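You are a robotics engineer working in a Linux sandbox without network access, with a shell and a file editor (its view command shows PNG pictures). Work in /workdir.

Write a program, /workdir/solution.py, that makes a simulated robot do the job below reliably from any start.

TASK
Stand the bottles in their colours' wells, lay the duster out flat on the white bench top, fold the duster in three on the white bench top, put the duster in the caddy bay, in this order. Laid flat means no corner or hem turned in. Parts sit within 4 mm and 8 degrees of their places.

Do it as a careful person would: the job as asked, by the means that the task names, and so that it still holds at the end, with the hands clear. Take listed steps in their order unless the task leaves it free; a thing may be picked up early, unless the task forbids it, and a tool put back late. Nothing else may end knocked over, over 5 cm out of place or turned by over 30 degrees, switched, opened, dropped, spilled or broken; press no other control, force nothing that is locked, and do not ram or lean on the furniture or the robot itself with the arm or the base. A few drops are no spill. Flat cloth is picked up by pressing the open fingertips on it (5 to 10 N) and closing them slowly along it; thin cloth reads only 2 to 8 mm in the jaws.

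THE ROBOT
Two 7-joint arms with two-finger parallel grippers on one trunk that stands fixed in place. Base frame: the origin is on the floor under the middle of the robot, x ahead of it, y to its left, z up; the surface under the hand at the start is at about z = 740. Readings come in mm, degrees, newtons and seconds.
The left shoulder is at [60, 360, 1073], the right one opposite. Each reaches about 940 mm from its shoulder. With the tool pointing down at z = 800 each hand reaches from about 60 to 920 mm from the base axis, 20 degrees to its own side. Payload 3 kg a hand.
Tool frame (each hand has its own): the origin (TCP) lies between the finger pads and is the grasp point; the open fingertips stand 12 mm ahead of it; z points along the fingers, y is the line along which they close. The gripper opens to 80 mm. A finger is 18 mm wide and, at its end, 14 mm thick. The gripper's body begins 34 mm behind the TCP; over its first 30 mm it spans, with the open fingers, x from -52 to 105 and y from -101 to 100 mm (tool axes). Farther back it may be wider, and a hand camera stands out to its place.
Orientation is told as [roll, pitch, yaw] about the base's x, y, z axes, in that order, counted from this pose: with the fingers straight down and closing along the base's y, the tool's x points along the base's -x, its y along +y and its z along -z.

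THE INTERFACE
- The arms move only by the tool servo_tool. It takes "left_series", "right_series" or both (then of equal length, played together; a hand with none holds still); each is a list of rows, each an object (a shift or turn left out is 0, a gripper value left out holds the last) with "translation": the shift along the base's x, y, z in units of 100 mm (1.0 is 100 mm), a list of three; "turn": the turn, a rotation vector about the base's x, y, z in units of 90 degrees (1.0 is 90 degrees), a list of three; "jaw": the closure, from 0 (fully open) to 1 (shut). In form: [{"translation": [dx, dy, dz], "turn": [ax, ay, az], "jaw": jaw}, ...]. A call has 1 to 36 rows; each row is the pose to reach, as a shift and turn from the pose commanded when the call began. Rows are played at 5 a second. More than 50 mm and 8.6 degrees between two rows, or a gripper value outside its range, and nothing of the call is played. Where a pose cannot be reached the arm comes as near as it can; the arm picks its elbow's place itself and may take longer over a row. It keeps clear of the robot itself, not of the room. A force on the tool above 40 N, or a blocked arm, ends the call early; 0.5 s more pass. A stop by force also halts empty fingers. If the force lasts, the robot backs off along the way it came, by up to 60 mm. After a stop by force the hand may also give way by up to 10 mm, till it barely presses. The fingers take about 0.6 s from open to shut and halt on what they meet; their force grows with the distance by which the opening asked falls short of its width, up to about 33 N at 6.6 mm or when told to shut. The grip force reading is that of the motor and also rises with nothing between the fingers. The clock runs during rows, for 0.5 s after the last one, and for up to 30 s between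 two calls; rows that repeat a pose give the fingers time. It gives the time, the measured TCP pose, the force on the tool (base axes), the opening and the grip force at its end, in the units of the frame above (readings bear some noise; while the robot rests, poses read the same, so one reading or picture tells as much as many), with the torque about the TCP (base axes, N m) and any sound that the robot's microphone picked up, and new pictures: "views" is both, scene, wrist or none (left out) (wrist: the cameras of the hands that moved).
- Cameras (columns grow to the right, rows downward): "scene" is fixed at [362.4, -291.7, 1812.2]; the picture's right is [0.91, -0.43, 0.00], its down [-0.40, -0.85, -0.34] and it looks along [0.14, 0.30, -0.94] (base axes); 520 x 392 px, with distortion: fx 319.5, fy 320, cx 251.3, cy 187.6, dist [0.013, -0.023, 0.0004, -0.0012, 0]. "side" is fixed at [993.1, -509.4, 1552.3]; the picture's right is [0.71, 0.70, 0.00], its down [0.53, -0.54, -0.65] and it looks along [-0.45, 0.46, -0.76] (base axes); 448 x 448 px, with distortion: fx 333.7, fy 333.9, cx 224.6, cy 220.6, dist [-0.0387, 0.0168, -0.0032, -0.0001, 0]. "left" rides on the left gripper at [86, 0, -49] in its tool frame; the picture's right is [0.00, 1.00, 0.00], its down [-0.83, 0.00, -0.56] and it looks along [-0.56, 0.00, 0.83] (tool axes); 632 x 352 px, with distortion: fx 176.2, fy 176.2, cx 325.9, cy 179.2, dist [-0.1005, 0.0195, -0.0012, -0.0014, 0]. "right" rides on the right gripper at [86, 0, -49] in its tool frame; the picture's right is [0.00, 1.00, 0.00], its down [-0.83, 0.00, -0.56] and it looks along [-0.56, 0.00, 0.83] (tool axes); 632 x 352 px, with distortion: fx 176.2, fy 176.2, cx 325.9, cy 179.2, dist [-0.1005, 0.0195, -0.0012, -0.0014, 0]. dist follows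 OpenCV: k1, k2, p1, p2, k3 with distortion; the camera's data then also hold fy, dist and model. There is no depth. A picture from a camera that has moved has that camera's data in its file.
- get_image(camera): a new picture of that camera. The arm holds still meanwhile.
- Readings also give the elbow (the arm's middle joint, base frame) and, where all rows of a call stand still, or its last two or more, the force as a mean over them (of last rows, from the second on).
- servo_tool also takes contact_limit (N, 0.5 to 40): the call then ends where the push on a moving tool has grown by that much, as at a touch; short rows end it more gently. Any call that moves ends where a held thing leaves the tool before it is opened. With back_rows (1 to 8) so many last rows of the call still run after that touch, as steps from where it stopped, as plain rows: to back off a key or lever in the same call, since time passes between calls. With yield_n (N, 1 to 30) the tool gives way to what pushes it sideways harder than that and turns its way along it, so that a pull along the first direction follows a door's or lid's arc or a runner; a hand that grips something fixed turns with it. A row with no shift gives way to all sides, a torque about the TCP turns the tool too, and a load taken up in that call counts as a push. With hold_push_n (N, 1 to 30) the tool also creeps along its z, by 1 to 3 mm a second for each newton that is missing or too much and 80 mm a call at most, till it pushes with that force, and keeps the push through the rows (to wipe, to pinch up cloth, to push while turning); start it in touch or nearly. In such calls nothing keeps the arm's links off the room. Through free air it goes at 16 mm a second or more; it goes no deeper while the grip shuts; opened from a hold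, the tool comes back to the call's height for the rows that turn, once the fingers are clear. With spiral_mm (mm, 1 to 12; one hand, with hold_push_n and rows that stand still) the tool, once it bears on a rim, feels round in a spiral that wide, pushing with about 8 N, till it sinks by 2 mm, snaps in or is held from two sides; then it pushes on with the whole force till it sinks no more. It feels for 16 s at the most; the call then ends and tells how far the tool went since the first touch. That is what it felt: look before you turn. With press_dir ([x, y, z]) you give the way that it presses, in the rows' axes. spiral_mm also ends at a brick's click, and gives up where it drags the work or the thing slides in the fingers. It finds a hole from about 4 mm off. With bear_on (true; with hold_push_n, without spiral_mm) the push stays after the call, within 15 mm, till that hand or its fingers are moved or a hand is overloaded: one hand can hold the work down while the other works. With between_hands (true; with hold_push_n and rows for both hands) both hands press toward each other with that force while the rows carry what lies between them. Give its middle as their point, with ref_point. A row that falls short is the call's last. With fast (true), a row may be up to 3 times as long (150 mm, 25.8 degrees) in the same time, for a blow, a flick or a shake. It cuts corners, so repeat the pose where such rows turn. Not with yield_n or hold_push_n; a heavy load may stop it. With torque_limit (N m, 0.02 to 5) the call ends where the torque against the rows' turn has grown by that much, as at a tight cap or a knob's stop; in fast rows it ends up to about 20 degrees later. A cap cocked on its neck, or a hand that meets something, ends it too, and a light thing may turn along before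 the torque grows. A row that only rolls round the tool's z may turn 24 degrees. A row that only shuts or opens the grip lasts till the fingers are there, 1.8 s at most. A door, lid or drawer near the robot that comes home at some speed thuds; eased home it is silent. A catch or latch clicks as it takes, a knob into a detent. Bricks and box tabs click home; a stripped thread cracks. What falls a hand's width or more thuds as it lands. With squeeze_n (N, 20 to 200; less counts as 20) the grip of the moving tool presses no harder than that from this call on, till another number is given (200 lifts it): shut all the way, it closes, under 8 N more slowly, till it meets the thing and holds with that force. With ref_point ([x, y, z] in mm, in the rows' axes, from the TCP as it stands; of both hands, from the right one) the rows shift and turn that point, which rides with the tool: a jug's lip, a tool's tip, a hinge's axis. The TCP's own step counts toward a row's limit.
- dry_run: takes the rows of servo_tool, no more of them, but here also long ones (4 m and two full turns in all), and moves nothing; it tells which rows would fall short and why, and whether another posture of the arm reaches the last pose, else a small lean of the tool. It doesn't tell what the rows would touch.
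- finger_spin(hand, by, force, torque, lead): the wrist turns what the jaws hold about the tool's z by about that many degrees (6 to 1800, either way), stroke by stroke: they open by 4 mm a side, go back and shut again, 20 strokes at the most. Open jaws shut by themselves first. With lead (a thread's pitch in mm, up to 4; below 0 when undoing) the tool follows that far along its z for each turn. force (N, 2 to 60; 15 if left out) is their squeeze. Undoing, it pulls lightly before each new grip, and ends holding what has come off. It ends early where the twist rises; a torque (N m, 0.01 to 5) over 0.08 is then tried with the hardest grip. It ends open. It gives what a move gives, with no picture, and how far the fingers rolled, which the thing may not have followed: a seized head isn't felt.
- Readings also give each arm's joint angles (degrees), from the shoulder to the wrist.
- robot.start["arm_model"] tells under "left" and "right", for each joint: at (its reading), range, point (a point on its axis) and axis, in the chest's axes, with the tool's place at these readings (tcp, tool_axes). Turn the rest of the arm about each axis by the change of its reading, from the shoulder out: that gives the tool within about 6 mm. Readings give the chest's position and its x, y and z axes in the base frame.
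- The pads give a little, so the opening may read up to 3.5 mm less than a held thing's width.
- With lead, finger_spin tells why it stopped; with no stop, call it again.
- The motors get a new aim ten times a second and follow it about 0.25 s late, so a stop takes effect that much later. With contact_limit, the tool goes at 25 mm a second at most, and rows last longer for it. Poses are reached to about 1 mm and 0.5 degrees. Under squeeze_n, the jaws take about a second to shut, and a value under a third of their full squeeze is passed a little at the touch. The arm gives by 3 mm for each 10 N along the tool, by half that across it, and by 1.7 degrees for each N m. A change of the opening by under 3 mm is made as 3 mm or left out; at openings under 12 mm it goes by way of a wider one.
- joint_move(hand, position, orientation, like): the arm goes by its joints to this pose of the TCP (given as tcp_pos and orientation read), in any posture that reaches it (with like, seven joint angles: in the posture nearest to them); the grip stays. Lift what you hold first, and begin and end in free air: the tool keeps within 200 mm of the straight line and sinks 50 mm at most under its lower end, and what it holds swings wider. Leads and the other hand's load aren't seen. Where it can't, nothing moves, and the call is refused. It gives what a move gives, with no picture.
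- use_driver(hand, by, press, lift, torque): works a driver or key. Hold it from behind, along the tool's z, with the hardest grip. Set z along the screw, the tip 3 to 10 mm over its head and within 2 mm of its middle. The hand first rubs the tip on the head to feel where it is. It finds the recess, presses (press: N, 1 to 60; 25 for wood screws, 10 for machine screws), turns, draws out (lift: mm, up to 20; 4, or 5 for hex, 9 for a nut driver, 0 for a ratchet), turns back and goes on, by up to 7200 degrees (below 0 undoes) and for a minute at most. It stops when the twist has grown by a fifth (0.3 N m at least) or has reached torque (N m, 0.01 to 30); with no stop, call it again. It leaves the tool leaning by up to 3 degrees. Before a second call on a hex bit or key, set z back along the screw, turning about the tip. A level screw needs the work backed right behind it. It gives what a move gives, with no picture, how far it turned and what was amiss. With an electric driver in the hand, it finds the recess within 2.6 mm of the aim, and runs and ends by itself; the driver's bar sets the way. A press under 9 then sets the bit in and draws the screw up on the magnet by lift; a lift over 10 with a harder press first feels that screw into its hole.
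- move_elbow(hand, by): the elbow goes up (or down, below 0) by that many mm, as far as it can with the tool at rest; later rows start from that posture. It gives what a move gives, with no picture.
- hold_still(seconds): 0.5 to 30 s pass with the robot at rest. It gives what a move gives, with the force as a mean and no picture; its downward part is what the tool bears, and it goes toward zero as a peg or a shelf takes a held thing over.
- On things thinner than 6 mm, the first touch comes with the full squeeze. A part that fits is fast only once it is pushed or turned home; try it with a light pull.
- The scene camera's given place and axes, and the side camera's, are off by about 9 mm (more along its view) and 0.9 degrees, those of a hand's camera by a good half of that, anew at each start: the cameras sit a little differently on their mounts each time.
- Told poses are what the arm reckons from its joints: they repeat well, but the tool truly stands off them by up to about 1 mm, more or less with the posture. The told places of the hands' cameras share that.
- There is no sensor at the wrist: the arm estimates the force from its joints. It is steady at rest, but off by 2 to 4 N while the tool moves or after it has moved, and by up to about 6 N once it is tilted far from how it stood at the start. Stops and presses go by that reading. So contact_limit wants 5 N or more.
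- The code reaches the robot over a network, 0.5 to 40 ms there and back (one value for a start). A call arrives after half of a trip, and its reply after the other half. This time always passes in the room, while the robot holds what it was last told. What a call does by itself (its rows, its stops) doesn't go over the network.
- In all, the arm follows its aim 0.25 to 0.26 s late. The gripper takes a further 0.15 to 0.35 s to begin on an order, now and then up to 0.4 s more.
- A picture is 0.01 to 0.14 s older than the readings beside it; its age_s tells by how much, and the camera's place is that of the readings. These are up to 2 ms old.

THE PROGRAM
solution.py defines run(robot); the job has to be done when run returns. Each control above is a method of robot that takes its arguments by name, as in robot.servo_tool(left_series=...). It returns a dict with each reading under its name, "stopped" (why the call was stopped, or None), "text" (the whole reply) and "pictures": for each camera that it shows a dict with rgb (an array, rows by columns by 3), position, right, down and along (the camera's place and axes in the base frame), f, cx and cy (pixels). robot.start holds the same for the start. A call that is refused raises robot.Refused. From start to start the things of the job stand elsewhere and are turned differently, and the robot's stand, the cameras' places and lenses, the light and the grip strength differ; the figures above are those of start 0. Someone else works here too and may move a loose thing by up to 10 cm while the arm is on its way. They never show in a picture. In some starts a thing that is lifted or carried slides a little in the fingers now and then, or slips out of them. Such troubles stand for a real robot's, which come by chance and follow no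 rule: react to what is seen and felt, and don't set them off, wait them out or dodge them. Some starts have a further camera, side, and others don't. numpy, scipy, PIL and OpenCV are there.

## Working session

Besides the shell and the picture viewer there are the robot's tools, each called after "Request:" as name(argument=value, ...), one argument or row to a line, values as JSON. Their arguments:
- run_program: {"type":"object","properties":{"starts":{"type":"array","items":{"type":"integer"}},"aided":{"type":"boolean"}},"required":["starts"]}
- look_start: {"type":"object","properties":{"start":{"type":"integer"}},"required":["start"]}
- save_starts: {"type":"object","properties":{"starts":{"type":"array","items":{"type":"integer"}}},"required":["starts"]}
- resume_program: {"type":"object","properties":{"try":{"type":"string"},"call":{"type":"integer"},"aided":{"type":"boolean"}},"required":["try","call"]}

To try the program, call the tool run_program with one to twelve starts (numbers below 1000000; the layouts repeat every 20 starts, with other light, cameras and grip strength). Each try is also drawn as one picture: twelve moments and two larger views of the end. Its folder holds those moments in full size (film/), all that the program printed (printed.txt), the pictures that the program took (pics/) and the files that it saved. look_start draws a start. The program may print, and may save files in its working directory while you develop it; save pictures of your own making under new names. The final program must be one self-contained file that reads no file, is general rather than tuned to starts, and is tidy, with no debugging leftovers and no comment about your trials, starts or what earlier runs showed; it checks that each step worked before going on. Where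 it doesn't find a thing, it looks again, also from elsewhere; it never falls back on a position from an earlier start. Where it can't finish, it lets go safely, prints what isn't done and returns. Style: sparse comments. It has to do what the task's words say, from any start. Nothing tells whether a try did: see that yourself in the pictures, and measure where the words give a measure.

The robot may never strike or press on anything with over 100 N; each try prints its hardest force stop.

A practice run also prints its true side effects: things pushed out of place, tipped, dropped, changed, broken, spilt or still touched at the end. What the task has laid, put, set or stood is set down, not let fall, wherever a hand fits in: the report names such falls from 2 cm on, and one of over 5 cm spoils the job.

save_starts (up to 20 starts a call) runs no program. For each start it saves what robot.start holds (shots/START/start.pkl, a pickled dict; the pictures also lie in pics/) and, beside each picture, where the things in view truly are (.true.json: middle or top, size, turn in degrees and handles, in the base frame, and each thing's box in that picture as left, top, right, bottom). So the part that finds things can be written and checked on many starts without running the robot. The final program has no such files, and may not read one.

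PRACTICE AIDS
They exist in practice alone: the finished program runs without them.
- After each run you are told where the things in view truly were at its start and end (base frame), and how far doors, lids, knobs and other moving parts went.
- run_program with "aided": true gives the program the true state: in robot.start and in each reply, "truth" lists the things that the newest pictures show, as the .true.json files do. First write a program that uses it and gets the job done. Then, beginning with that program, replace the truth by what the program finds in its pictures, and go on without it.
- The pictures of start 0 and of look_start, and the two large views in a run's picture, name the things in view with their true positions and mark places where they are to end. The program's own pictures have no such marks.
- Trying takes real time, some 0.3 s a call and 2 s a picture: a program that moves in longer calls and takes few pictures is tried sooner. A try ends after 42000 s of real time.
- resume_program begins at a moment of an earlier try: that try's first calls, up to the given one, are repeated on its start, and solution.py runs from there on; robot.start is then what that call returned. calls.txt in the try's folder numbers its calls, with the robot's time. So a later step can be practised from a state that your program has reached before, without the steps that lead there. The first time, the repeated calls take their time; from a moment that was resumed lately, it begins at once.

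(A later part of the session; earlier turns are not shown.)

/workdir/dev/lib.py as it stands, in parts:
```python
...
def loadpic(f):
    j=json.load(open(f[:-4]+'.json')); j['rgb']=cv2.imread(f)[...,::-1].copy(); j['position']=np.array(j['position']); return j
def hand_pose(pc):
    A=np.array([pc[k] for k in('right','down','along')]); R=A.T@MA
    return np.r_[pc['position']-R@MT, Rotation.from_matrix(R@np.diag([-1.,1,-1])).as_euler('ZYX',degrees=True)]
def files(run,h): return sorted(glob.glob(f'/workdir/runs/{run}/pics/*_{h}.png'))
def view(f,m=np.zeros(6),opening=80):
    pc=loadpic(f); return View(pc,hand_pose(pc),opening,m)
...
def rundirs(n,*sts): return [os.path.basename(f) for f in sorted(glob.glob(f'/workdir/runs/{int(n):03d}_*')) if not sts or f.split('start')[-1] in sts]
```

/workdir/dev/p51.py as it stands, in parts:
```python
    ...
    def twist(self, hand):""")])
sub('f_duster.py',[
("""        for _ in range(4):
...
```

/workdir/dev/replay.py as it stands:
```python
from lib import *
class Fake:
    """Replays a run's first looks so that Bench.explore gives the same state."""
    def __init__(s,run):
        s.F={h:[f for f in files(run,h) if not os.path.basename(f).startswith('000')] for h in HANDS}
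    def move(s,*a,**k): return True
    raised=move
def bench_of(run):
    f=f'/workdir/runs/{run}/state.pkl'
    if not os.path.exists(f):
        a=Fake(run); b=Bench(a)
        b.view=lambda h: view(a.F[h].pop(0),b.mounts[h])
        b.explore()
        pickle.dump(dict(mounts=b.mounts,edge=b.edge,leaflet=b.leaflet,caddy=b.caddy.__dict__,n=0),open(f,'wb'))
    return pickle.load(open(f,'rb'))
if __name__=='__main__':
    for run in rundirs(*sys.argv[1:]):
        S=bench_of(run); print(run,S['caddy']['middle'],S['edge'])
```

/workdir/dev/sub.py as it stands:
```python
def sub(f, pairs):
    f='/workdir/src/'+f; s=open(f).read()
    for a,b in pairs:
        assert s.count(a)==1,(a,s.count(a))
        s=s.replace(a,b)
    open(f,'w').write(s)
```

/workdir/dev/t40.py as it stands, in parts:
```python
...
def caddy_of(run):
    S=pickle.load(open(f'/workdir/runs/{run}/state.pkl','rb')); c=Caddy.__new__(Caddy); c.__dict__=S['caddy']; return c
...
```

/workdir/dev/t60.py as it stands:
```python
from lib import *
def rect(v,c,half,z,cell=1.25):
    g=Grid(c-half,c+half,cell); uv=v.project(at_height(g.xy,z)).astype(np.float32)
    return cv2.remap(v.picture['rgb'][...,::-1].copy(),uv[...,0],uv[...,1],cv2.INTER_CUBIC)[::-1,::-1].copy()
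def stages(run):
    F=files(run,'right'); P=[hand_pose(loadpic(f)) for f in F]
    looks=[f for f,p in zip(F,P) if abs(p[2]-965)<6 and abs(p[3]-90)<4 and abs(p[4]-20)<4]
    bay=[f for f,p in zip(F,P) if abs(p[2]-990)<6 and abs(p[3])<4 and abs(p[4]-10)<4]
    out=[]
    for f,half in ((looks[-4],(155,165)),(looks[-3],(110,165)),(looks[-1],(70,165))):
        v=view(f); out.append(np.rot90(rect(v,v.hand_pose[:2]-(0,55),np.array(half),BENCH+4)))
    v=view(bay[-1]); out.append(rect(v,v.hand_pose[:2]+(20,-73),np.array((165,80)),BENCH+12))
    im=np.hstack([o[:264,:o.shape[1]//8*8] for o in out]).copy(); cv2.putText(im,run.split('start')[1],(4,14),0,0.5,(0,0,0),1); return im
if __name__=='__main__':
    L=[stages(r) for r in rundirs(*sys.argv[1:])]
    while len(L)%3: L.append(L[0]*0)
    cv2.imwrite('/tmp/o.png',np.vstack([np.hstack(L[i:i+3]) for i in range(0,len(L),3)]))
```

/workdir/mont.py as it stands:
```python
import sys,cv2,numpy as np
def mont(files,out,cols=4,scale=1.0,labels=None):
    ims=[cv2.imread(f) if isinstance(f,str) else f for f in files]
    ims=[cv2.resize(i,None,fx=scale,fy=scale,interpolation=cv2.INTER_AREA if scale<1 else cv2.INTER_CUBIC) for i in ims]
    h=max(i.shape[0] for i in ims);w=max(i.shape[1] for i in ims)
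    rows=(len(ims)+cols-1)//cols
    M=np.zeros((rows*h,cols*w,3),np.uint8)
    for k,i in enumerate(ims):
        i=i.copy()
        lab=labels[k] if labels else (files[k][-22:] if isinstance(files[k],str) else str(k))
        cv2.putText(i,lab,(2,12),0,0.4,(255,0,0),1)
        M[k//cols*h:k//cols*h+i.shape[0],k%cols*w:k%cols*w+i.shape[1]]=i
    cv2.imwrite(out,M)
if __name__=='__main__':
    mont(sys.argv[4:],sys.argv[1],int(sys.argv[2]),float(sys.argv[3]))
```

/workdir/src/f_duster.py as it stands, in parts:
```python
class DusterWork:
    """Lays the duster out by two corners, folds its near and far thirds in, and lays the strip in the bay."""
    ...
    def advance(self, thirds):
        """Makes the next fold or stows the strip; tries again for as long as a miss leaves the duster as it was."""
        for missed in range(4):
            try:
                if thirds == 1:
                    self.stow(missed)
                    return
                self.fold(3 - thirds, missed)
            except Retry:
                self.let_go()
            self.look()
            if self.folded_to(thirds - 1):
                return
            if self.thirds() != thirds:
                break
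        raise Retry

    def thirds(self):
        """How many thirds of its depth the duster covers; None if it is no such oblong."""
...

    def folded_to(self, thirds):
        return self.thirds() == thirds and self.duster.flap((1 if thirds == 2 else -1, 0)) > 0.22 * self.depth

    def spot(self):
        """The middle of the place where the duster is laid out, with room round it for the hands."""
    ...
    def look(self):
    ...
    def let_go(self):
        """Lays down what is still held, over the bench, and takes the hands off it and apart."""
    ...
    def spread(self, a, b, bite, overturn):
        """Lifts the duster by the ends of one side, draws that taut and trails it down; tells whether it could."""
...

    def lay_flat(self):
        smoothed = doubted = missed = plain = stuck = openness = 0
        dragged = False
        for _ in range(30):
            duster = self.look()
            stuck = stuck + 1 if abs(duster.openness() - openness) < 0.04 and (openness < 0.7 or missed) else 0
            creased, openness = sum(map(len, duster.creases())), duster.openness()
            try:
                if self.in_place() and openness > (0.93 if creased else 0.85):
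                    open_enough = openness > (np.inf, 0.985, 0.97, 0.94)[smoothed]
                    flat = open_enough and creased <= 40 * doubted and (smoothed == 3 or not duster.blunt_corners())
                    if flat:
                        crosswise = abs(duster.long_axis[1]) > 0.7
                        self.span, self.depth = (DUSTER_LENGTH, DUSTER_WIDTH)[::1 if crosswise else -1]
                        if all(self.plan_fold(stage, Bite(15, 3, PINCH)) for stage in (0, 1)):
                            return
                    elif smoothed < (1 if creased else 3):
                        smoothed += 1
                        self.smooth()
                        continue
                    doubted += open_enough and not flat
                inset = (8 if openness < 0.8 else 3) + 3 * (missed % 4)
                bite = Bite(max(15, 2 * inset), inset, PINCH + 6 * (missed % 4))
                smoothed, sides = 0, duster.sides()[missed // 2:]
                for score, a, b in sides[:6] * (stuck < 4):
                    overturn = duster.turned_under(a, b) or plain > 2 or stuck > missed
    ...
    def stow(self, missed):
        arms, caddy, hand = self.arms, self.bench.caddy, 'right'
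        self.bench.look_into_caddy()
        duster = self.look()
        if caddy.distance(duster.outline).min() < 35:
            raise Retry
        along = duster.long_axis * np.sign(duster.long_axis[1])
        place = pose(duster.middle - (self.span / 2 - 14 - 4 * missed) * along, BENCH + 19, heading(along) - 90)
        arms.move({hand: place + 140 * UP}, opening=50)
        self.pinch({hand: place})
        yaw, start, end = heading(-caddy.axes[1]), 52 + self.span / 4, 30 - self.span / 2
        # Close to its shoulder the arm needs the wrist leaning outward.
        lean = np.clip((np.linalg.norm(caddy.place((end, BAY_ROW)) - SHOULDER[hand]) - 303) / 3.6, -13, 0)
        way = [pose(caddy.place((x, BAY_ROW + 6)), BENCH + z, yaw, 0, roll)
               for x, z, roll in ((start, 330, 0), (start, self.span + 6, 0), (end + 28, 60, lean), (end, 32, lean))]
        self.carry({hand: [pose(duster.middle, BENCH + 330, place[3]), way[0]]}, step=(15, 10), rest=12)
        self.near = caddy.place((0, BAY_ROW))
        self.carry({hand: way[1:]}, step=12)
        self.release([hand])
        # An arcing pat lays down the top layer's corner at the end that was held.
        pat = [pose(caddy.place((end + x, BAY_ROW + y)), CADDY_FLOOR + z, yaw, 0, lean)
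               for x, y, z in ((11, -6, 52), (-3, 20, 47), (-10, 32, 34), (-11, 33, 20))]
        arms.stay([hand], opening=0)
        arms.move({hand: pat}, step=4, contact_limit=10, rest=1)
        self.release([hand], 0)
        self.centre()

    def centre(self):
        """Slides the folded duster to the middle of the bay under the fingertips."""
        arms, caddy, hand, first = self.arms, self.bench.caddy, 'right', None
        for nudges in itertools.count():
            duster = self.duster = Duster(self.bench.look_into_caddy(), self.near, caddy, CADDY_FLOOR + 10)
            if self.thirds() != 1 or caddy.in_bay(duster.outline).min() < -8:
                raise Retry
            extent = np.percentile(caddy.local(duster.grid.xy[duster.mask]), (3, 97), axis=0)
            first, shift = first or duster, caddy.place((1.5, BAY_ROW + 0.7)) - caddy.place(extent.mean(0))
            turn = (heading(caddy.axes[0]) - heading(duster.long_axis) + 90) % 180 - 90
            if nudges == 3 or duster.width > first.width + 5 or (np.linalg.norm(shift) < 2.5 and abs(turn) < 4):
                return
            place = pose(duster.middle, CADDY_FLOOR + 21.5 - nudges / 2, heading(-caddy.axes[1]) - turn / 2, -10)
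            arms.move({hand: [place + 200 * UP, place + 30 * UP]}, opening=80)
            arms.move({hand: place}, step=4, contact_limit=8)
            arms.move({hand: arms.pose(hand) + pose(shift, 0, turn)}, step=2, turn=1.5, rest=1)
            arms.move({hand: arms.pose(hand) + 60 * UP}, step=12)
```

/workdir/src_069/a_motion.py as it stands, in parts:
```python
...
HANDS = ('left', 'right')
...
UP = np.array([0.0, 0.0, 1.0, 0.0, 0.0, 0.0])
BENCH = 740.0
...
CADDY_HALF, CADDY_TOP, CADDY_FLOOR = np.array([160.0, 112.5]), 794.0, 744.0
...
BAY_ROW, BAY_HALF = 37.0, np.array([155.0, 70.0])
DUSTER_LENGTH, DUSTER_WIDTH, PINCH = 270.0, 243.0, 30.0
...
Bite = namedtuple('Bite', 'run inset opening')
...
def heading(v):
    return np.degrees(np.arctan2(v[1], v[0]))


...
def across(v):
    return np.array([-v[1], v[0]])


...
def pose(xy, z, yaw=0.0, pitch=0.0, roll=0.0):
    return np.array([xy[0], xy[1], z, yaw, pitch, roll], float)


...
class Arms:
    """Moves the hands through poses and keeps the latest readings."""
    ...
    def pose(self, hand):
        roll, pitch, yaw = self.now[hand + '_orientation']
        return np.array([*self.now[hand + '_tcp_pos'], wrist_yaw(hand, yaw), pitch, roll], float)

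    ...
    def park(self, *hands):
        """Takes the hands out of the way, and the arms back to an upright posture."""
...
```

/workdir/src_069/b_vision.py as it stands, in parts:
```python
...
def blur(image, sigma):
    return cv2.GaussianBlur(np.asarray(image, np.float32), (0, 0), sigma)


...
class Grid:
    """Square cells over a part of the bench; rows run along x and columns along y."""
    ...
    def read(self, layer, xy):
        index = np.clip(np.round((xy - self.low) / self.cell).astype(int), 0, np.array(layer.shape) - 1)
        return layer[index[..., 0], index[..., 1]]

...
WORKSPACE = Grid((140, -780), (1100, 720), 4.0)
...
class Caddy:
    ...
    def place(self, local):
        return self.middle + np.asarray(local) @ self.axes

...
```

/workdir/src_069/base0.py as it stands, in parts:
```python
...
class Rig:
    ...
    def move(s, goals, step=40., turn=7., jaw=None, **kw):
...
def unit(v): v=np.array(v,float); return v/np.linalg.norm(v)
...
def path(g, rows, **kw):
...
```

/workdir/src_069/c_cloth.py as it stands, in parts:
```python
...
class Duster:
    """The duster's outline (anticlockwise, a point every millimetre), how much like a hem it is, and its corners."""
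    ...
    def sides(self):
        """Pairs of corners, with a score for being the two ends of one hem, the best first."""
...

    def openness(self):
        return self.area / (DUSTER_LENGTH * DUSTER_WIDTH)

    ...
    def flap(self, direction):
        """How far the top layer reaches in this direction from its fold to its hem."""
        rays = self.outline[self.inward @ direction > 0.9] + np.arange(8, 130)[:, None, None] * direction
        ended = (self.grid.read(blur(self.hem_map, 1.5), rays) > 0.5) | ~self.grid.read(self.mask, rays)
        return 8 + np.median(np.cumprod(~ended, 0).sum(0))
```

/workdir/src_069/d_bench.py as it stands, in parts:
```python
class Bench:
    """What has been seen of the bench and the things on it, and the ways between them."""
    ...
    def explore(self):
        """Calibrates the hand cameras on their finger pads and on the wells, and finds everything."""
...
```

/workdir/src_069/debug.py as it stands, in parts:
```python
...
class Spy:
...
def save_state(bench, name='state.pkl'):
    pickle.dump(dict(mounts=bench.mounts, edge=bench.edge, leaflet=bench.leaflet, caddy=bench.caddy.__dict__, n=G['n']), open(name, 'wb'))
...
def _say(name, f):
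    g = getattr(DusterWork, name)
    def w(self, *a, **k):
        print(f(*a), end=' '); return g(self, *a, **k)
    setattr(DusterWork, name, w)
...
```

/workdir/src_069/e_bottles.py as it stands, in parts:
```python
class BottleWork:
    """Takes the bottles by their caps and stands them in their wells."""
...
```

```bash
cd /workdir/dev; cat t40.py | head -20; cat > t80.py <<'EOF'
from lib import *
from t40 import caddy_of
from t60 import rect
from replay import bench_of
from multiprocessing import Pool
def reach(self,direction):
    rays = self.outline[self.inward @ direction > 0.9] + np.arange(8, 130)[:, None, None] * direction
    ended = (self.grid.read(blur(self.hem_map, 1.5), rays) > 0.5) | ~self.grid.read(self.mask, rays)
    return 8 + np.cumprod(~ended, 0).sum(0)
def one(run):
    S=bench_of(run); c=caddy_of(run); F=files(run,'right'); P=[hand_pose(loadpic(f)) for f in F]; out=[]; prev=None; took=False
    for f,p in zip(F,P):
        if abs(p[2]-965)<6 and abs(p[3]-90)<4 and abs(p[4]-20)<4:
            v=view(f,S['mounts']['right'])
            try: d=Duster([v],p[:2]-(0,55),c)
            except Retry: continue
            o=d.openness()
            if prev is not None and took:
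                po=prev.openness(); st=None
                if po>0.93 and 0.5<o<0.8: st=0
                if 0.6<po<0.8 and o<0.5 and prev.area>0.87*prev.length*prev.width: st=1
                if st is not None:
                    r=reach(d,(1-2*st,0)); 
                    out.append(dict(run=run,f=os.path.basename(f)[:3],st=st,L=d.length,W=d.width,r=np.percentile(r,(10,20,50,80)),im=rect(v,d.middle,165,BENCH+4,2.0)))
            prev=d; took=False
        elif p[2]<850: took=True
    return out
if __name__=='__main__':
    runs=sum((rundirs(n) for n in sys.argv[1:]),[])
    with Pool(6) as p: R=sum(p.map(one,runs),[])
    pickle.dump(R,open('/tmp/folds.pkl','wb'))
    for st in (0,1):
        Q=sorted([r for r in R if r['st']==st],key=lambda r:r['r'][1]/(270 if r['L']<272 else 243))
        print(st,len(Q),' | '.join(f"{r['run'][-3:]} L{r['L']:.0f} {r['r'][1]:.0f}/{r['r'][2]:.0f}" for r in Q))
        L=[]
        for r in Q[:24]:
            im=r['im'][:165,:165].copy(); cv2.putText(im,f"{r['run'][-3:]} {r['r'][1]:.0f}/{r['r'][2]:.0f}",(2,12),0,0.45,(255,0,0),1); L.append(im)
        while len(L)%12: L.append(L[0]*0)
        cv2.imwrite(f'/tmp/f{st}.png',np.vstack([np.hstack(L[i:i+12]) for i in range(0,len(L),12)]))
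    cv2.imwrite('/tmp/o.png',np.vstack([cv2.imread(f'/tmp/f{st}.png') for st in (0,1)]))
EOF
nproc; time python t80.py 52 59 60 69
```

```text
from lib import *
import re
def surveys(run):
    L=open(f'/workdir/runs/{run}/log.txt').read()
    return [[x[1:].zfill(4) for x in m.split(',')] for m in re.findall(r'find_leaflet\[\[(V\d[^\]]*)\]',L)]
def caddy_of(run):
    S=pickle.load(open(f'/workdir/runs/{run}/state.pkl','rb')); c=Caddy.__new__(Caddy); c.__dict__=S['caddy']; return c
if __name__=='__main__':
  for run in rundirs(46):
    c=caddy_of(run)
    for names in [[f'00{k}{h}' for k in (2,3,4,5) for h in 'lr']]+surveys(run)[:1]:
        V=[load(run,n) for n in names]; T=V[-1].T; out=[]
        S=pickle.load(open(f'/workdir/runs/{run}/state.pkl','rb'))
        V=[View(v.picture,v.hand_pose,80,S['mounts']['left' if n[-1]=='l' else 'right']) for v,n in zip(V,names)]
        for col in HUES:
            b=Bottle(col,at_height(c.well(col),CADDY_FLOOR+CAP_HEIGHT))
            s=NAMES[col] in T and np.linalg.norm(np.array(T[NAMES[col]]['centre'][:2])-c.well(col))<10
            q0=b.fitted(V,(3,3,0,0,0)).quality
            ch,ag=match(V,[v.colour(col) for v in V],lambda v,x:[(rim_points(b.cap[:2]+x[:2]),1)]+b.changed(x).solids(v)[1:],(3,3,0,0,0),(2,1))
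            qa=sum(sorted(ag)[-3:])/3
2
0 57 208 L259 8/8 | 210 L280 8/18 | 212 L265 12/19 | 212 L260 14/20 | 212 L260 20/45 | 228 L284 33/35 | 204 L265 43/62 | 202 L274 47/56 | 206 L277 54/56 | 212 L260 61/68 | 203 L279 57/65 | 153 L279 60/67 | 157 L279 60/65 | 209 L277 60/64 | 141 L279 61/63 | 144 L280 61/66 | 158 L280 61/68 | 171 L280 61/64 | 200 L277 61/62 | 142 L279 62/66 | 156 L278 62/65 | 208 L260 69/74 | 149 L275 63/64 | 207 L283 63/69 | 219 L279 63/64 | 214 L261 70/72 | 224 L256 71/75 | 147 L280 64/69 | 152 L285 64/68 | 155 L278 64/66 | 204 L259 72/80 | 218 L278 65/69 | 228 L281 65/67 | 230 L278 65/67 | 217 L260 73/75 | 159 L279 66/69 | 210 L279 66/70 | 154 L262 74/81 | 162 L257 74/77 | 231 L259 74/78 | 140 L279 67/70 | 143 L278 67/68 | 150 L277 67/68 | 216 L279 67/68 | 214 L259 75/77 | 148 L278 68/69 | 145 L274 68/69 | 151 L283 68/69 | 201 L276 68/71 | 205 L278 68/71 | 204 L278 69/73 | 213 L278 71/74 | 211 L258 79/80 | 146 L276 73/76 | 215 L276 74/77 | 178 L280 75/78 | 163 L277 77/78
1 50 204 L267 27/37 | 214 L265 36/38 | 151 L291 54/58 | 162 L264 61/68 | 155 L285 55/60 | 159 L287 55/61 | 205 L287 56/61 | 215 L285 56/57 | 152 L293 57/67 | 201 L284 57/64 | 210 L285 57/62 | 213 L283 58/59 | 216 L288 59/63 | 211 L267 66/68 | 140 L290 60/65 | 147 L289 60/68 | 148 L284 60/63 | 158 L291 60/69 | 218 L284 60/66 | 154 L266 67/70 | 144 L287 61/67 | 217 L266 68/76 | 143 L285 62/67 | 146 L292 62/65 | 150 L283 62/64 | 203 L297 62/74 | 231 L265 69/72 | 145 L283 63/67 | 178 L298 63/68 | 207 L294 63/69 | 153 L290 64/68 | 157 L297 64/76 | 230 L287 64/68 | 141 L287 66/70 | 202 L288 66/75 | 149 L285 67/72 | 204 L286 67/73 | 208 L276 67/77 | 219 L283 67/70 | 171 L285 68/72 | 209 L281 68/70 | 224 L263 76/79 | 142 L284 69/72 | 228 L285 70/71 | 212 L275 74/75 | 206 L290 75/78 | 200 L279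 76/78 | 163 L288 77/83 | 214 L269 87/89 | 156 L282 78/80
real	0m40.630s
user	1m11.343s
sys	0m7.245s
```

View /tmp/o.png

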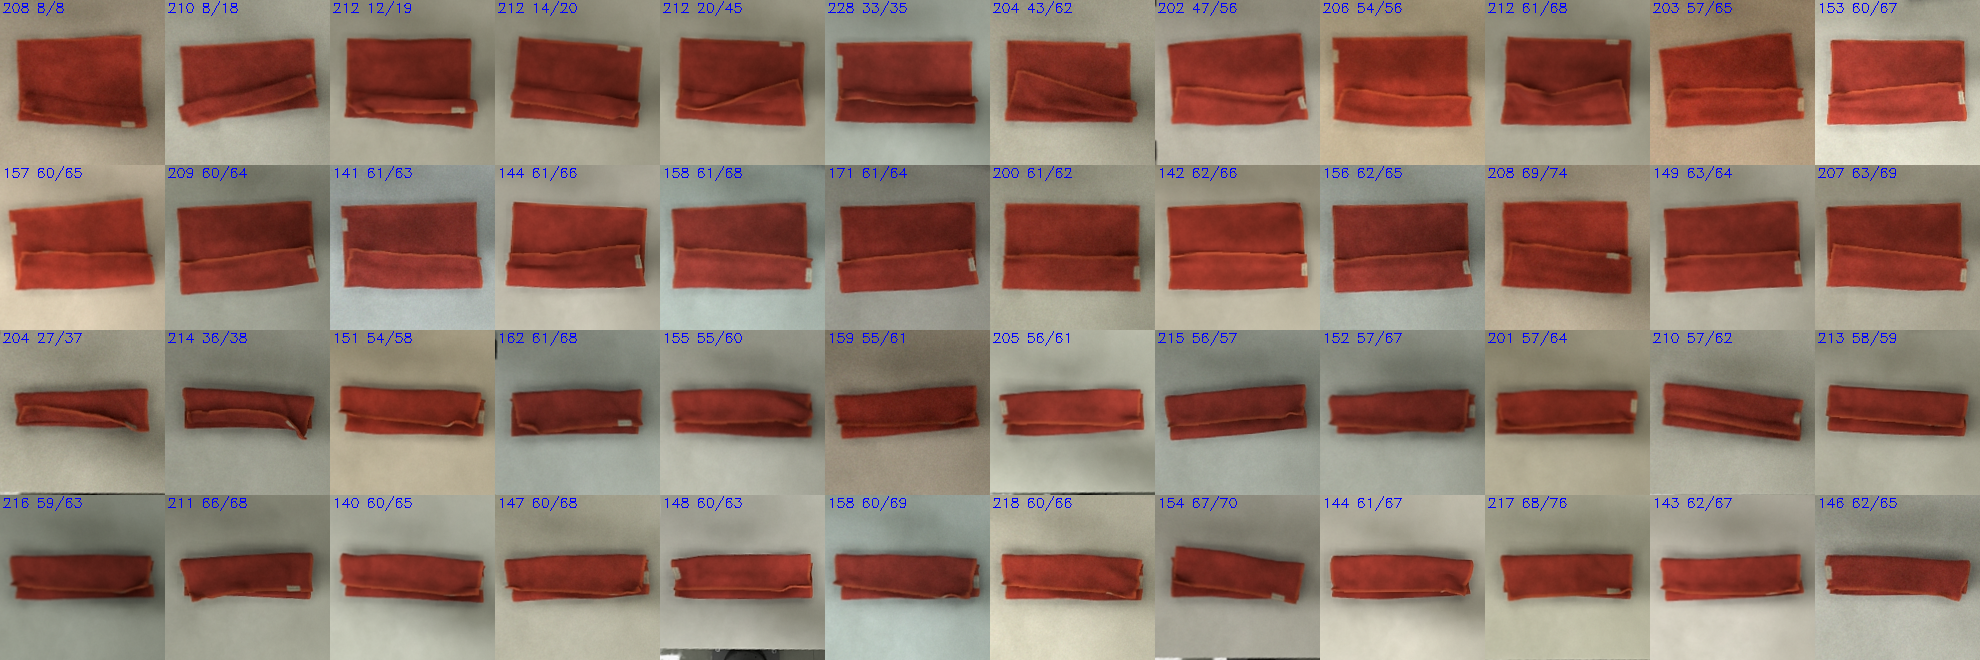

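```bash
cd /workdir/dev; cat > t81.py <<'EOF'
from lib import *
L=[]
for run in rundirs(*sys.argv[1:]):
    f=files(run,'right')[-1]; im=cv2.imread(f); L.append(cv2.resize(im[20:260,230:420],None,fx=2.5,fy=2.5,interpolation=cv2.INTER_CUBIC))
im=np.hstack(L); cv2.imwrite('/tmp/o.png',np.clip(im*1.5,0,255))
EOF
python t81.py 69 215 216 218 230
```

```text
[ WARN:0@0.270] global loadsave.cpp:1063 imwrite_ Unsupported depth image for selected encoder is fallbacked to CV_8U.
```

View /tmp/o.png

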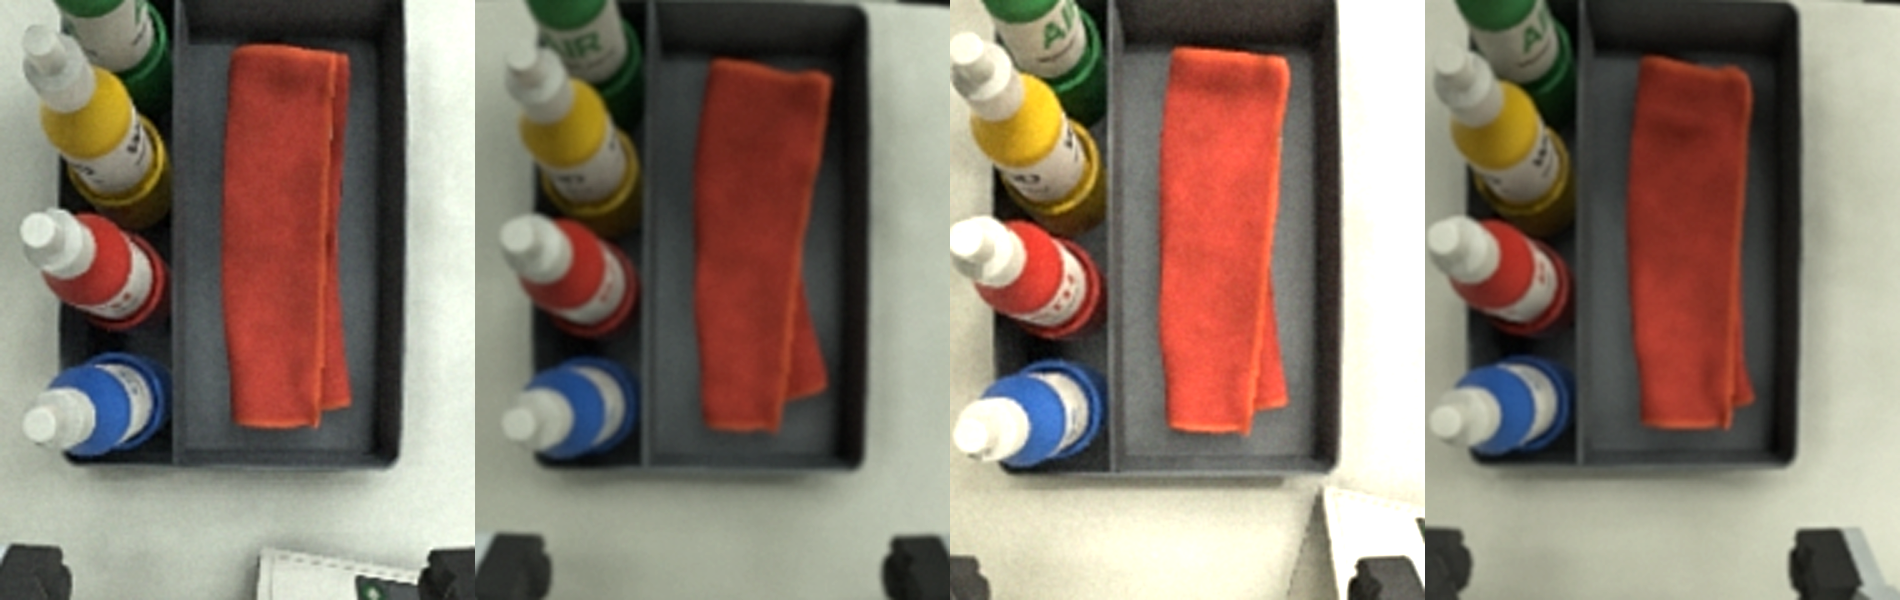

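```bash
cd /workdir/dev; cat > t82.py <<'EOF'
from lib import *
from t40 import caddy_of
from replay import bench_of
R=[]
for run in sum((rundirs(n) for n in sys.argv[1:]),[]):
    S=bench_of(run); V=[view(f,S['mounts']['right']) for f in files(run,'right')[-2:]]; c=caddy_of(run)
    d=Duster(V,c.place((0,BAY_ROW)),c,CADDY_FLOOR+10)
    direction=c.axes[1]
    start=d.outline[d.inward @ direction > 0.9]
    start=start[np.abs((start-d.middle)@d.long_axis)<d.length/2-25]
    rays = start + np.arange(8, 130)[:, None, None] * direction
    ended = (d.grid.read(blur(d.hem_map, 1.5), rays) > 0.5) | ~d.grid.read(d.mask, rays)
    r=8+np.cumprod(~ended, 0).sum(0)
    lines=d.middle+np.arange(-60,60)[:,None,None]*across(d.long_axis)+np.arange(30-d.length/2,d.length/2-30)[:,None]*d.long_axis
    cross=((d.grid.read(blur(d.hem_map,1.5),lines)>0.5).any(1)).sum()
    clear=((d.grid.read(blur(d.hem_map,1.5),lines)<0.5)&d.grid.read(d.mask,lines)).all(1).sum()
    R.append((clear,f'{run[-3:]} {clear} {cross} {np.percentile(r,5):.0f}/{np.median(r):.0f}'))
print(' | '.join(r[1] for r in sorted(R)))
EOF
python t82.py 52 59 60 69
```

```text
212 29 68 36/90 | 151 31 45 49/66 | 210 38 52 52/71 | 211 45 32 8/88 | 142 47 37 56/81 | 159 52 20 58/66 | 216 52 40 57/74 | 152 54 34 56/75 | 213 54 26 58/66 | 140 55 26 57/70 | 141 55 25 59/79 | 150 56 21 58/64 | 178 56 22 59/77 | 146 57 26 61/70 | 147 57 30 60/75 | 162 57 26 67/75 | 205 57 30 59/73 | 218 57 30 59/72 | 215 59 18 59/68 | 143 60 19 63/68 | 158 60 27 62/79 | 203 60 28 62/79 | 148 61 22 72/77 | 202 61 19 66/82 | 208 61 39 66/84 | 230 62 25 63/77 | 145 63 22 64/77 | 153 63 17 65/73 | 157 63 23 65/80 | 144 64 19 66/72 | 155 64 15 60/65 | 149 65 18 67/76 | 207 66 18 68/79 | 154 69 20 71/74 | 171 70 14 73/79 | 201 70 17 70/78 | 163 71 12 82/85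 | 204 71 17 77/81 | 206 72 13 76/86 | 200 73 15 78/80 | 224 73 19 75/83 | 228 73 14 75/81 | 231 73 16 75/84 | 156 76 12 81/84 | 217 77 15 78/82 | 219 77 11 80/83 | 209 79 12 81/84 | 214 89 10 90/96
```

```bash
cd /workdir/dev; python - <<'EOF'
s=open('t80.py').read()
s=s.replace("    rays = self.outline[self.inward @ direction > 0.9] + np","    start=self.outline[(self.inward @ direction > 0.9)&(np.abs((self.outline-self.middle)@self.long_axis)<self.length/2-25)]\n    rays = start + np").replace("(10,20,50,80)","(2,5,50,80)")
open('t80.py','w').write(s)
EOF
python t80.py 52 59 60 69 | cut -c1-520; cat sub.py
```

```text
0 57 208 L259 8/8 | 212 L265 8/18 | 210 L280 8/17 | 212 L260 11/21 | 212 L260 18/47 | 228 L284 31/35 | 204 L265 41/67 | 202 L274 45/57 | 206 L277 54/56 | 212 L260 60/69 | 203 L279 57/67 | 157 L279 58/66 | 141 L279 59/65 | 153 L279 59/68 | 158 L280 59/68 | 142 L279 60/67 | 152 L285 60/68 | 171 L280 60/64 | 200 L277 60/63 | 207 L283 60/69 | 209 L277 60/66 | 208 L260 67/75 | 144 L280 61/67 | 156 L278 61/65 | 214 L261 68/72 | 147 L280 62/69 | 219 L279 62/64 | 217 L260 69/76 | 149 L275 63/64 | 218 L278 63/69 | 224 L256 
1 50 204 L267 24/38 | 214 L265 35/38 | 162 L264 58/71 | 151 L291 53/58 | 215 L285 54/57 | 155 L285 55/61 | 159 L287 55/62 | 205 L287 55/61 | 201 L284 56/65 | 152 L293 57/67 | 210 L285 57/62 | 213 L283 57/59 | 147 L289 58/69 | 216 L288 58/64 | 218 L284 58/66 | 154 L266 65/70 | 211 L267 65/68 | 148 L284 59/63 | 150 L283 59/65 | 158 L291 59/70 | 217 L266 66/77 | 231 L265 66/73 | 140 L290 60/66 | 144 L287 60/67 | 157 L297 60/78 | 203 L297 60/76 | 143 L285 61/67 | 178 L298 61/70 | 207 L294 61/69 | 145 L283 62/67 | 146 L
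def sub(f, pairs):
    f='/workdir/src/'+f; s=open(f).read()
    for a,b in pairs:
        assert s.count(a)==1,(a,s.count(a))
        s=s.replace(a,b)
    open(f,'w').write(s)
```

```bash
cd /workdir/dev; python - <<'EOF'
from sub import sub
sub('c_cloth.py',[('''        """How far the top layer reaches in this direction from its fold to its hem."""
        rays = self.outline[self.inward @ direction > 0.9] + np.arange(8, 130)[:, None, None] * direction
''','''        """How far the top layer reaches, at the least, in this direction from its fold to its hem."""
        between_ends = np.abs((self.outline - self.middle) @ self.long_axis) < self.length / 2 - 25
        rays = self.outline[between_ends & (self.inward @ direction > 0.8)] + np.arange(8, 130)[:, None, None] * direction
'''),
("        return 8 + np.median(np.cumprod(~ended, 0).sum(0))","        return 8 + np.percentile(np.cumprod(~ended, 0).sum(0), 5) if rays.size else 0")])
sub('f_duster.py',[
('''self.duster.flap((1 if thirds == 2 else -1, 0)) > 0.22 * self.depth''','''self.duster.flap(direction) > 0.2 * self.depth'''),
('''    def folded_to(self, thirds):''','''    def folded_to(self, thirds, direction):'''),
('''self.folded_to(thirds - 1):''','''self.folded_to(thirds - 1, (1 if thirds == 3 else -1, 0)):'''),
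('''            if self.thirds() != 1 or caddy''','''            if not self.folded_to(1, caddy.axes[1]) or caddy'''),
('''    def lay_flat(self):
        smoothed = doubted = missed''','''    def turn_crosswise(self, bite):
        """Spreads a duster that lies with a short side to the robot by a long one; tells whether it did."""
        duster = self.duster
        return abs(duster.long_axis[0]) > 0.7 and any(
            self.spread(a, b, bite, overturn) for overturn in (False, True) for _, a, b in duster.sides()
            if abs(unit(duster.outline[b] - duster.outline[a])[0]) > 0.9)

    def lay_flat(self):
        smoothed = doubted = turned = missed'''),
('''(0.93 if creased else 0.85):
''','''(0.93 if creased else 0.85):
                    turned += abs(duster.long_axis[0]) > 0.7
                    if turned <= 3 and self.turn_crosswise(Bite(15, 3 * turned, PINCH)):
                        smoothed = 0
                        continue
'''),
('''        place = pose(duster.middle - (self.span / 2 - 14 - 4 * missed) * along, BENCH + 19, heading(along) - 90)
        arms.move({hand: place + 140 * UP}, opening=50)
''','''        place = pose(duster.middle - (self.span / 2 - 14 - 4 * missed) * along, BENCH + 19, heading(along) - 90)
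        arms.move({hand: place + 140 * UP}, opening=50)
'''),
])
EOF
cat ../src/run_all.py; sed -n 1,110p ../src/b_vision.py
```

```text
def run(robot):
    t0 = time.time()
    arms = Arms(Spy(robot)); bench = Bench(arms)
    try:
        bench.explore(); save_state(bench)
        work = BottleWork(arms, bench); work.run()
        save_state(bench); work = DusterWork(arms, bench)
        print('seated', G['n'], work.spot(), end='; ')
        work.run()
        arms.park(*HANDS)
    except (Failed, Retry) as e: print('failed', e)
    print('real', round(time.time() - t0))


CIRCLE = toward(np.arange(0, 360, 10)).T


def ramp(value, low, high):
    return np.clip((value - low) / (high - low), 0, 1)


def blur(image, sigma):
    return cv2.GaussianBlur(np.asarray(image, np.float32), (0, 0), sigma)


def known_mean(layers, least=1):
    """Mean over the layers that aren't NaN; NaN where there are too few."""
    count = np.isfinite(layers).sum(0)
    return np.where(count >= least, np.nansum(layers, 0) / np.maximum(count, 1), np.nan)


class Grid:
    """Square cells over a part of the bench; rows run along x and columns along y."""

    def __init__(self, low, high, cell):
        self.low, self.cell = np.array(low, float), cell
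        self.xy = np.stack(np.meshgrid(*(np.arange(a, b, cell) for a, b in zip(low, high)), indexing='ij'), -1)

    def read(self, layer, xy):
        index = np.clip(np.round((xy - self.low) / self.cell).astype(int), 0, np.array(layer.shape) - 1)
        return layer[index[..., 0], index[..., 1]]

    def around(self, layer, offsets):
        """At each cell, the mean of the layer at these offsets from it."""
        cells = np.round(np.asarray(offsets) / self.cell).astype(int)
        reach = np.abs(cells).max()
        kernel = np.zeros((2 * reach + 1,) * 2, np.float32)
        np.add.at(kernel, tuple((cells + reach).T), 1 / len(cells))
        seen = cv2.filter2D(np.isfinite(layer).astype(np.float32), -1, kernel)
        total = cv2.filter2D(np.nan_to_num(layer).astype(np.float32), -1, kernel)
        return np.where(seen > 0.6, total / np.maximum(seen, 0.6), np.nan)

    def peaks(self, score, count):
        score = np.nan_to_num(score, nan=-9)
        tops = np.argwhere((score == ndimage.maximum_filter(score, int(50 / self.cell))) & (score > 0))
        return sorted(((score[i, j], self.xy[i, j]) for i, j in tops), key=lambda top: -top[0])[:count]


WORKSPACE = Grid((140, -780), (1100, 720), 4.0)


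class View:
    """A hand camera's picture, balanced on the white bench, with layers that are NaN behind the fingers."""

    def __init__(self, picture, hand_pose, opening, mount):
        self.picture, self.hand_pose = picture, hand_pose
        self.remount(mount)
        rgb = picture['rgb'].astype(np.float32)
        grey = cv2.blur(rgb, (5, 5))[:230:4, ::4].reshape(-1, 3)
        grey = grey[np.argsort(grey.min(1))][int(0.8 * len(grey)):int(0.97 * len(grey))]
        self.hue, self.saturation, self.value = cv2.split(
            cv2.cvtColor(blur(rgb / np.median(grey, 0), 0.6), cv2.COLOR_RGB2HSV))
        self.hidden = np.zeros(rgb.shape[:2], np.float32)
        self.hidden[300:] = np.nan
        for side in (-1, 1):
            finger = [(x, side * (opening / 2 + y), z) for x in (-11, 11)
                      for y, z in ((-1, 14), (15, 14), (-1, -13), (12, -34), (38, -34))]
            cv2.fillConvexPoly(self.hidden, cv2.convexHull(self.project(self.on_tool(finger)).astype(np.int32)), np.nan)

    def remount(self, mount):
        """Corrects the told camera pose by a shift and a turn in its own axes."""
        told = np.array([self.picture[axis] for axis in ('right', 'down', 'along')], float)
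        self.position = self.picture['position'] + mount[:3] @ told
        self.axes = Rotation.from_rotvec(mount[3:], degrees=True).as_matrix().T @ told

    def on_tool(self, points):
        return self.hand_pose[:3] + np.asarray(points) @ tool_axes(self.hand_pose).T

    def project(self, points):
        p = self.picture
        local = (np.asarray(points, float) - self.position) @ self.axes.T
        x, y = (np.clip(local[..., k] / np.maximum(local[..., 2], 1), -3, 3) for k in (0, 1))
        k1, k2, p1, p2, k3 = p['dist']
        r = x * x + y * y
        scale = 1 + r * (k1 + r * (k2 + r * k3))
        return np.stack([p['f'] * (x * scale + 2 * p1 * x * y + p2 * (r + 2 * x * x)) + p['cx'],
                         p['fy'] * (y * scale + p1 * (r + 2 * y * y) + 2 * p2 * x * y) + p['cy']], -1)

    def sample(self, layer, points):
        uv = self.project(points).astype(np.float32)
        return cv2.remap(layer, uv[..., 0], uv[..., 1], cv2.INTER_LINEAR, borderValue=np.nan)

    def near_hue(self, name):
        return ramp(np.abs((self.hue - HUES[name] + 180) % 360 - 180), 24, 16) + self.hidden

    def colour(self, name):
        return self.near_hue(name) * ramp(self.saturation / SATURATIONS[name], 0.12, 0.88) * ramp(self.value, 0.1, 0.2)

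    def chroma(self, name):
        return self.near_hue(name) * self.saturation * self.value

    def white(self):
        return ramp(self.value * (1 - self.saturation), 0.35, 0.6) + self.hidden


def find_pads(views):
    """Pixels of the two open finger pads: the blobs that are dark in all of a camera's pictures."""
    corner = np.array([170, 200])
    patch = np.max([view.value for view in views], 0)[corner[1]:320, corner[0]:480]
    low, high = np.percentile(patch, (3, 50))
    for level in (0.25, 0.2, 0.15, 0.1):
        dark = ndimage.binary_opening(patch < low + level * (high - low), np.ones((5, 5)))
```

```bash
cd /workdir/dev; python - <<'EOF'
from sub import sub
sub('c_cloth.py',[('''    def openness(self):''','''    def differs(self, other, xy):
        """The share of this point's surroundings where only one of two sightings shows cloth."""
        around = Grid(xy - 70, xy + 70, 2.0).xy
        return np.mean(self.grid.read(self.mask, around) != other.grid.read(other.mask, around))

    def openness(self):''')])
sub('f_duster.py',[
('''        """Spreads a duster that lies with a short side to the robot by a long one; tells whether it did."""
        duster = self.duster
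        return abs(duster.long_axis[0]) > 0.7 and any(
            self.spread(a, b, bite, overturn) for overturn in (False, True) for _, a, b in duster.sides()
            if abs(unit(duster.outline[b] - duster.outline[a])[0]) > 0.9)
''','''        """Spreads the duster anew by its left or right side; tells whether it could."""
        outline = self.duster.outline
        return any(self.spread(a, b, bite, overturn) for overturn in (False, True)
                   for _, a, b in self.duster.sides() if abs(unit(outline[b] - outline[a])[0]) > 0.9)
'''),
('''                    turned += abs(duster.long_axis[0]) > 0.7
                    if turned <= 3 and self.turn_crosswise(Bite(15, 3 * turned, PINCH)):
                        smoothed = 0
                        continue
''','''                    crosswise = abs(duster.long_axis[1]) > 0.7
                    turned += not crosswise
                    if not crosswise and turned <= 3 and self.turn_crosswise(Bite(15, 3 * turned, PINCH)):
                        smoothed = 0
                        continue
'''),
('''                        crosswise = abs(duster.long_axis[1]) > 0.7
                        self.span''','''                        self.span'''),
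('''        arms.move({hand: place + 140 * UP}, opening=50)
''','''        views = self.bench.look({hand: [place + 140 * UP, place + 70 * UP]}, opening=50)
        if duster.differs(Duster(views, place[:2], caddy, BENCH + 5), place[:2]) > 0.13:
            raise Retry
'''),
])
s=open('/workdir/src/debug.py').read()
s+='''_differs = Duster.differs
def differs(self, *a):
    r = _differs(self, *a); print(f'diff {r:.3f}', end=' '); return r
Duster.differs = differs
_say('turn_crosswise', lambda *a: 'TURN')
'''
open('/workdir/src/debug.py','w').write(s)
open('/workdir/src/run_turn.py','w').write('''def run(robot):
    t0 = time.time()
    arms = Arms(Spy(robot)); bench = Bench(arms)
    try:
        bench.explore(); save_state(bench)
        work = BottleWork(arms, bench); work.run()
        save_state(bench); work = DusterWork(arms, bench)
        print('seated', G['n'], work.spot(), end='; ')
        work.near = WORKSPACE.xy[bench.cloth].mean(0)
        work.lay_flat(); print('FORCED', end=' ')
        try: print(work.turn_crosswise(Bite(15, 3, PINCH)), end=' ')
        except Retry: work.let_go()
        bench.cloth[:] = 0
        work.run()
        arms.park(*HANDS)
    except (Failed, Retry) as e: print('failed', e)
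    print('real', round(time.time() - t0))
''')
EOF
cd ..; ./build.sh debug run_turn
```

```text
1783 solution.py
```

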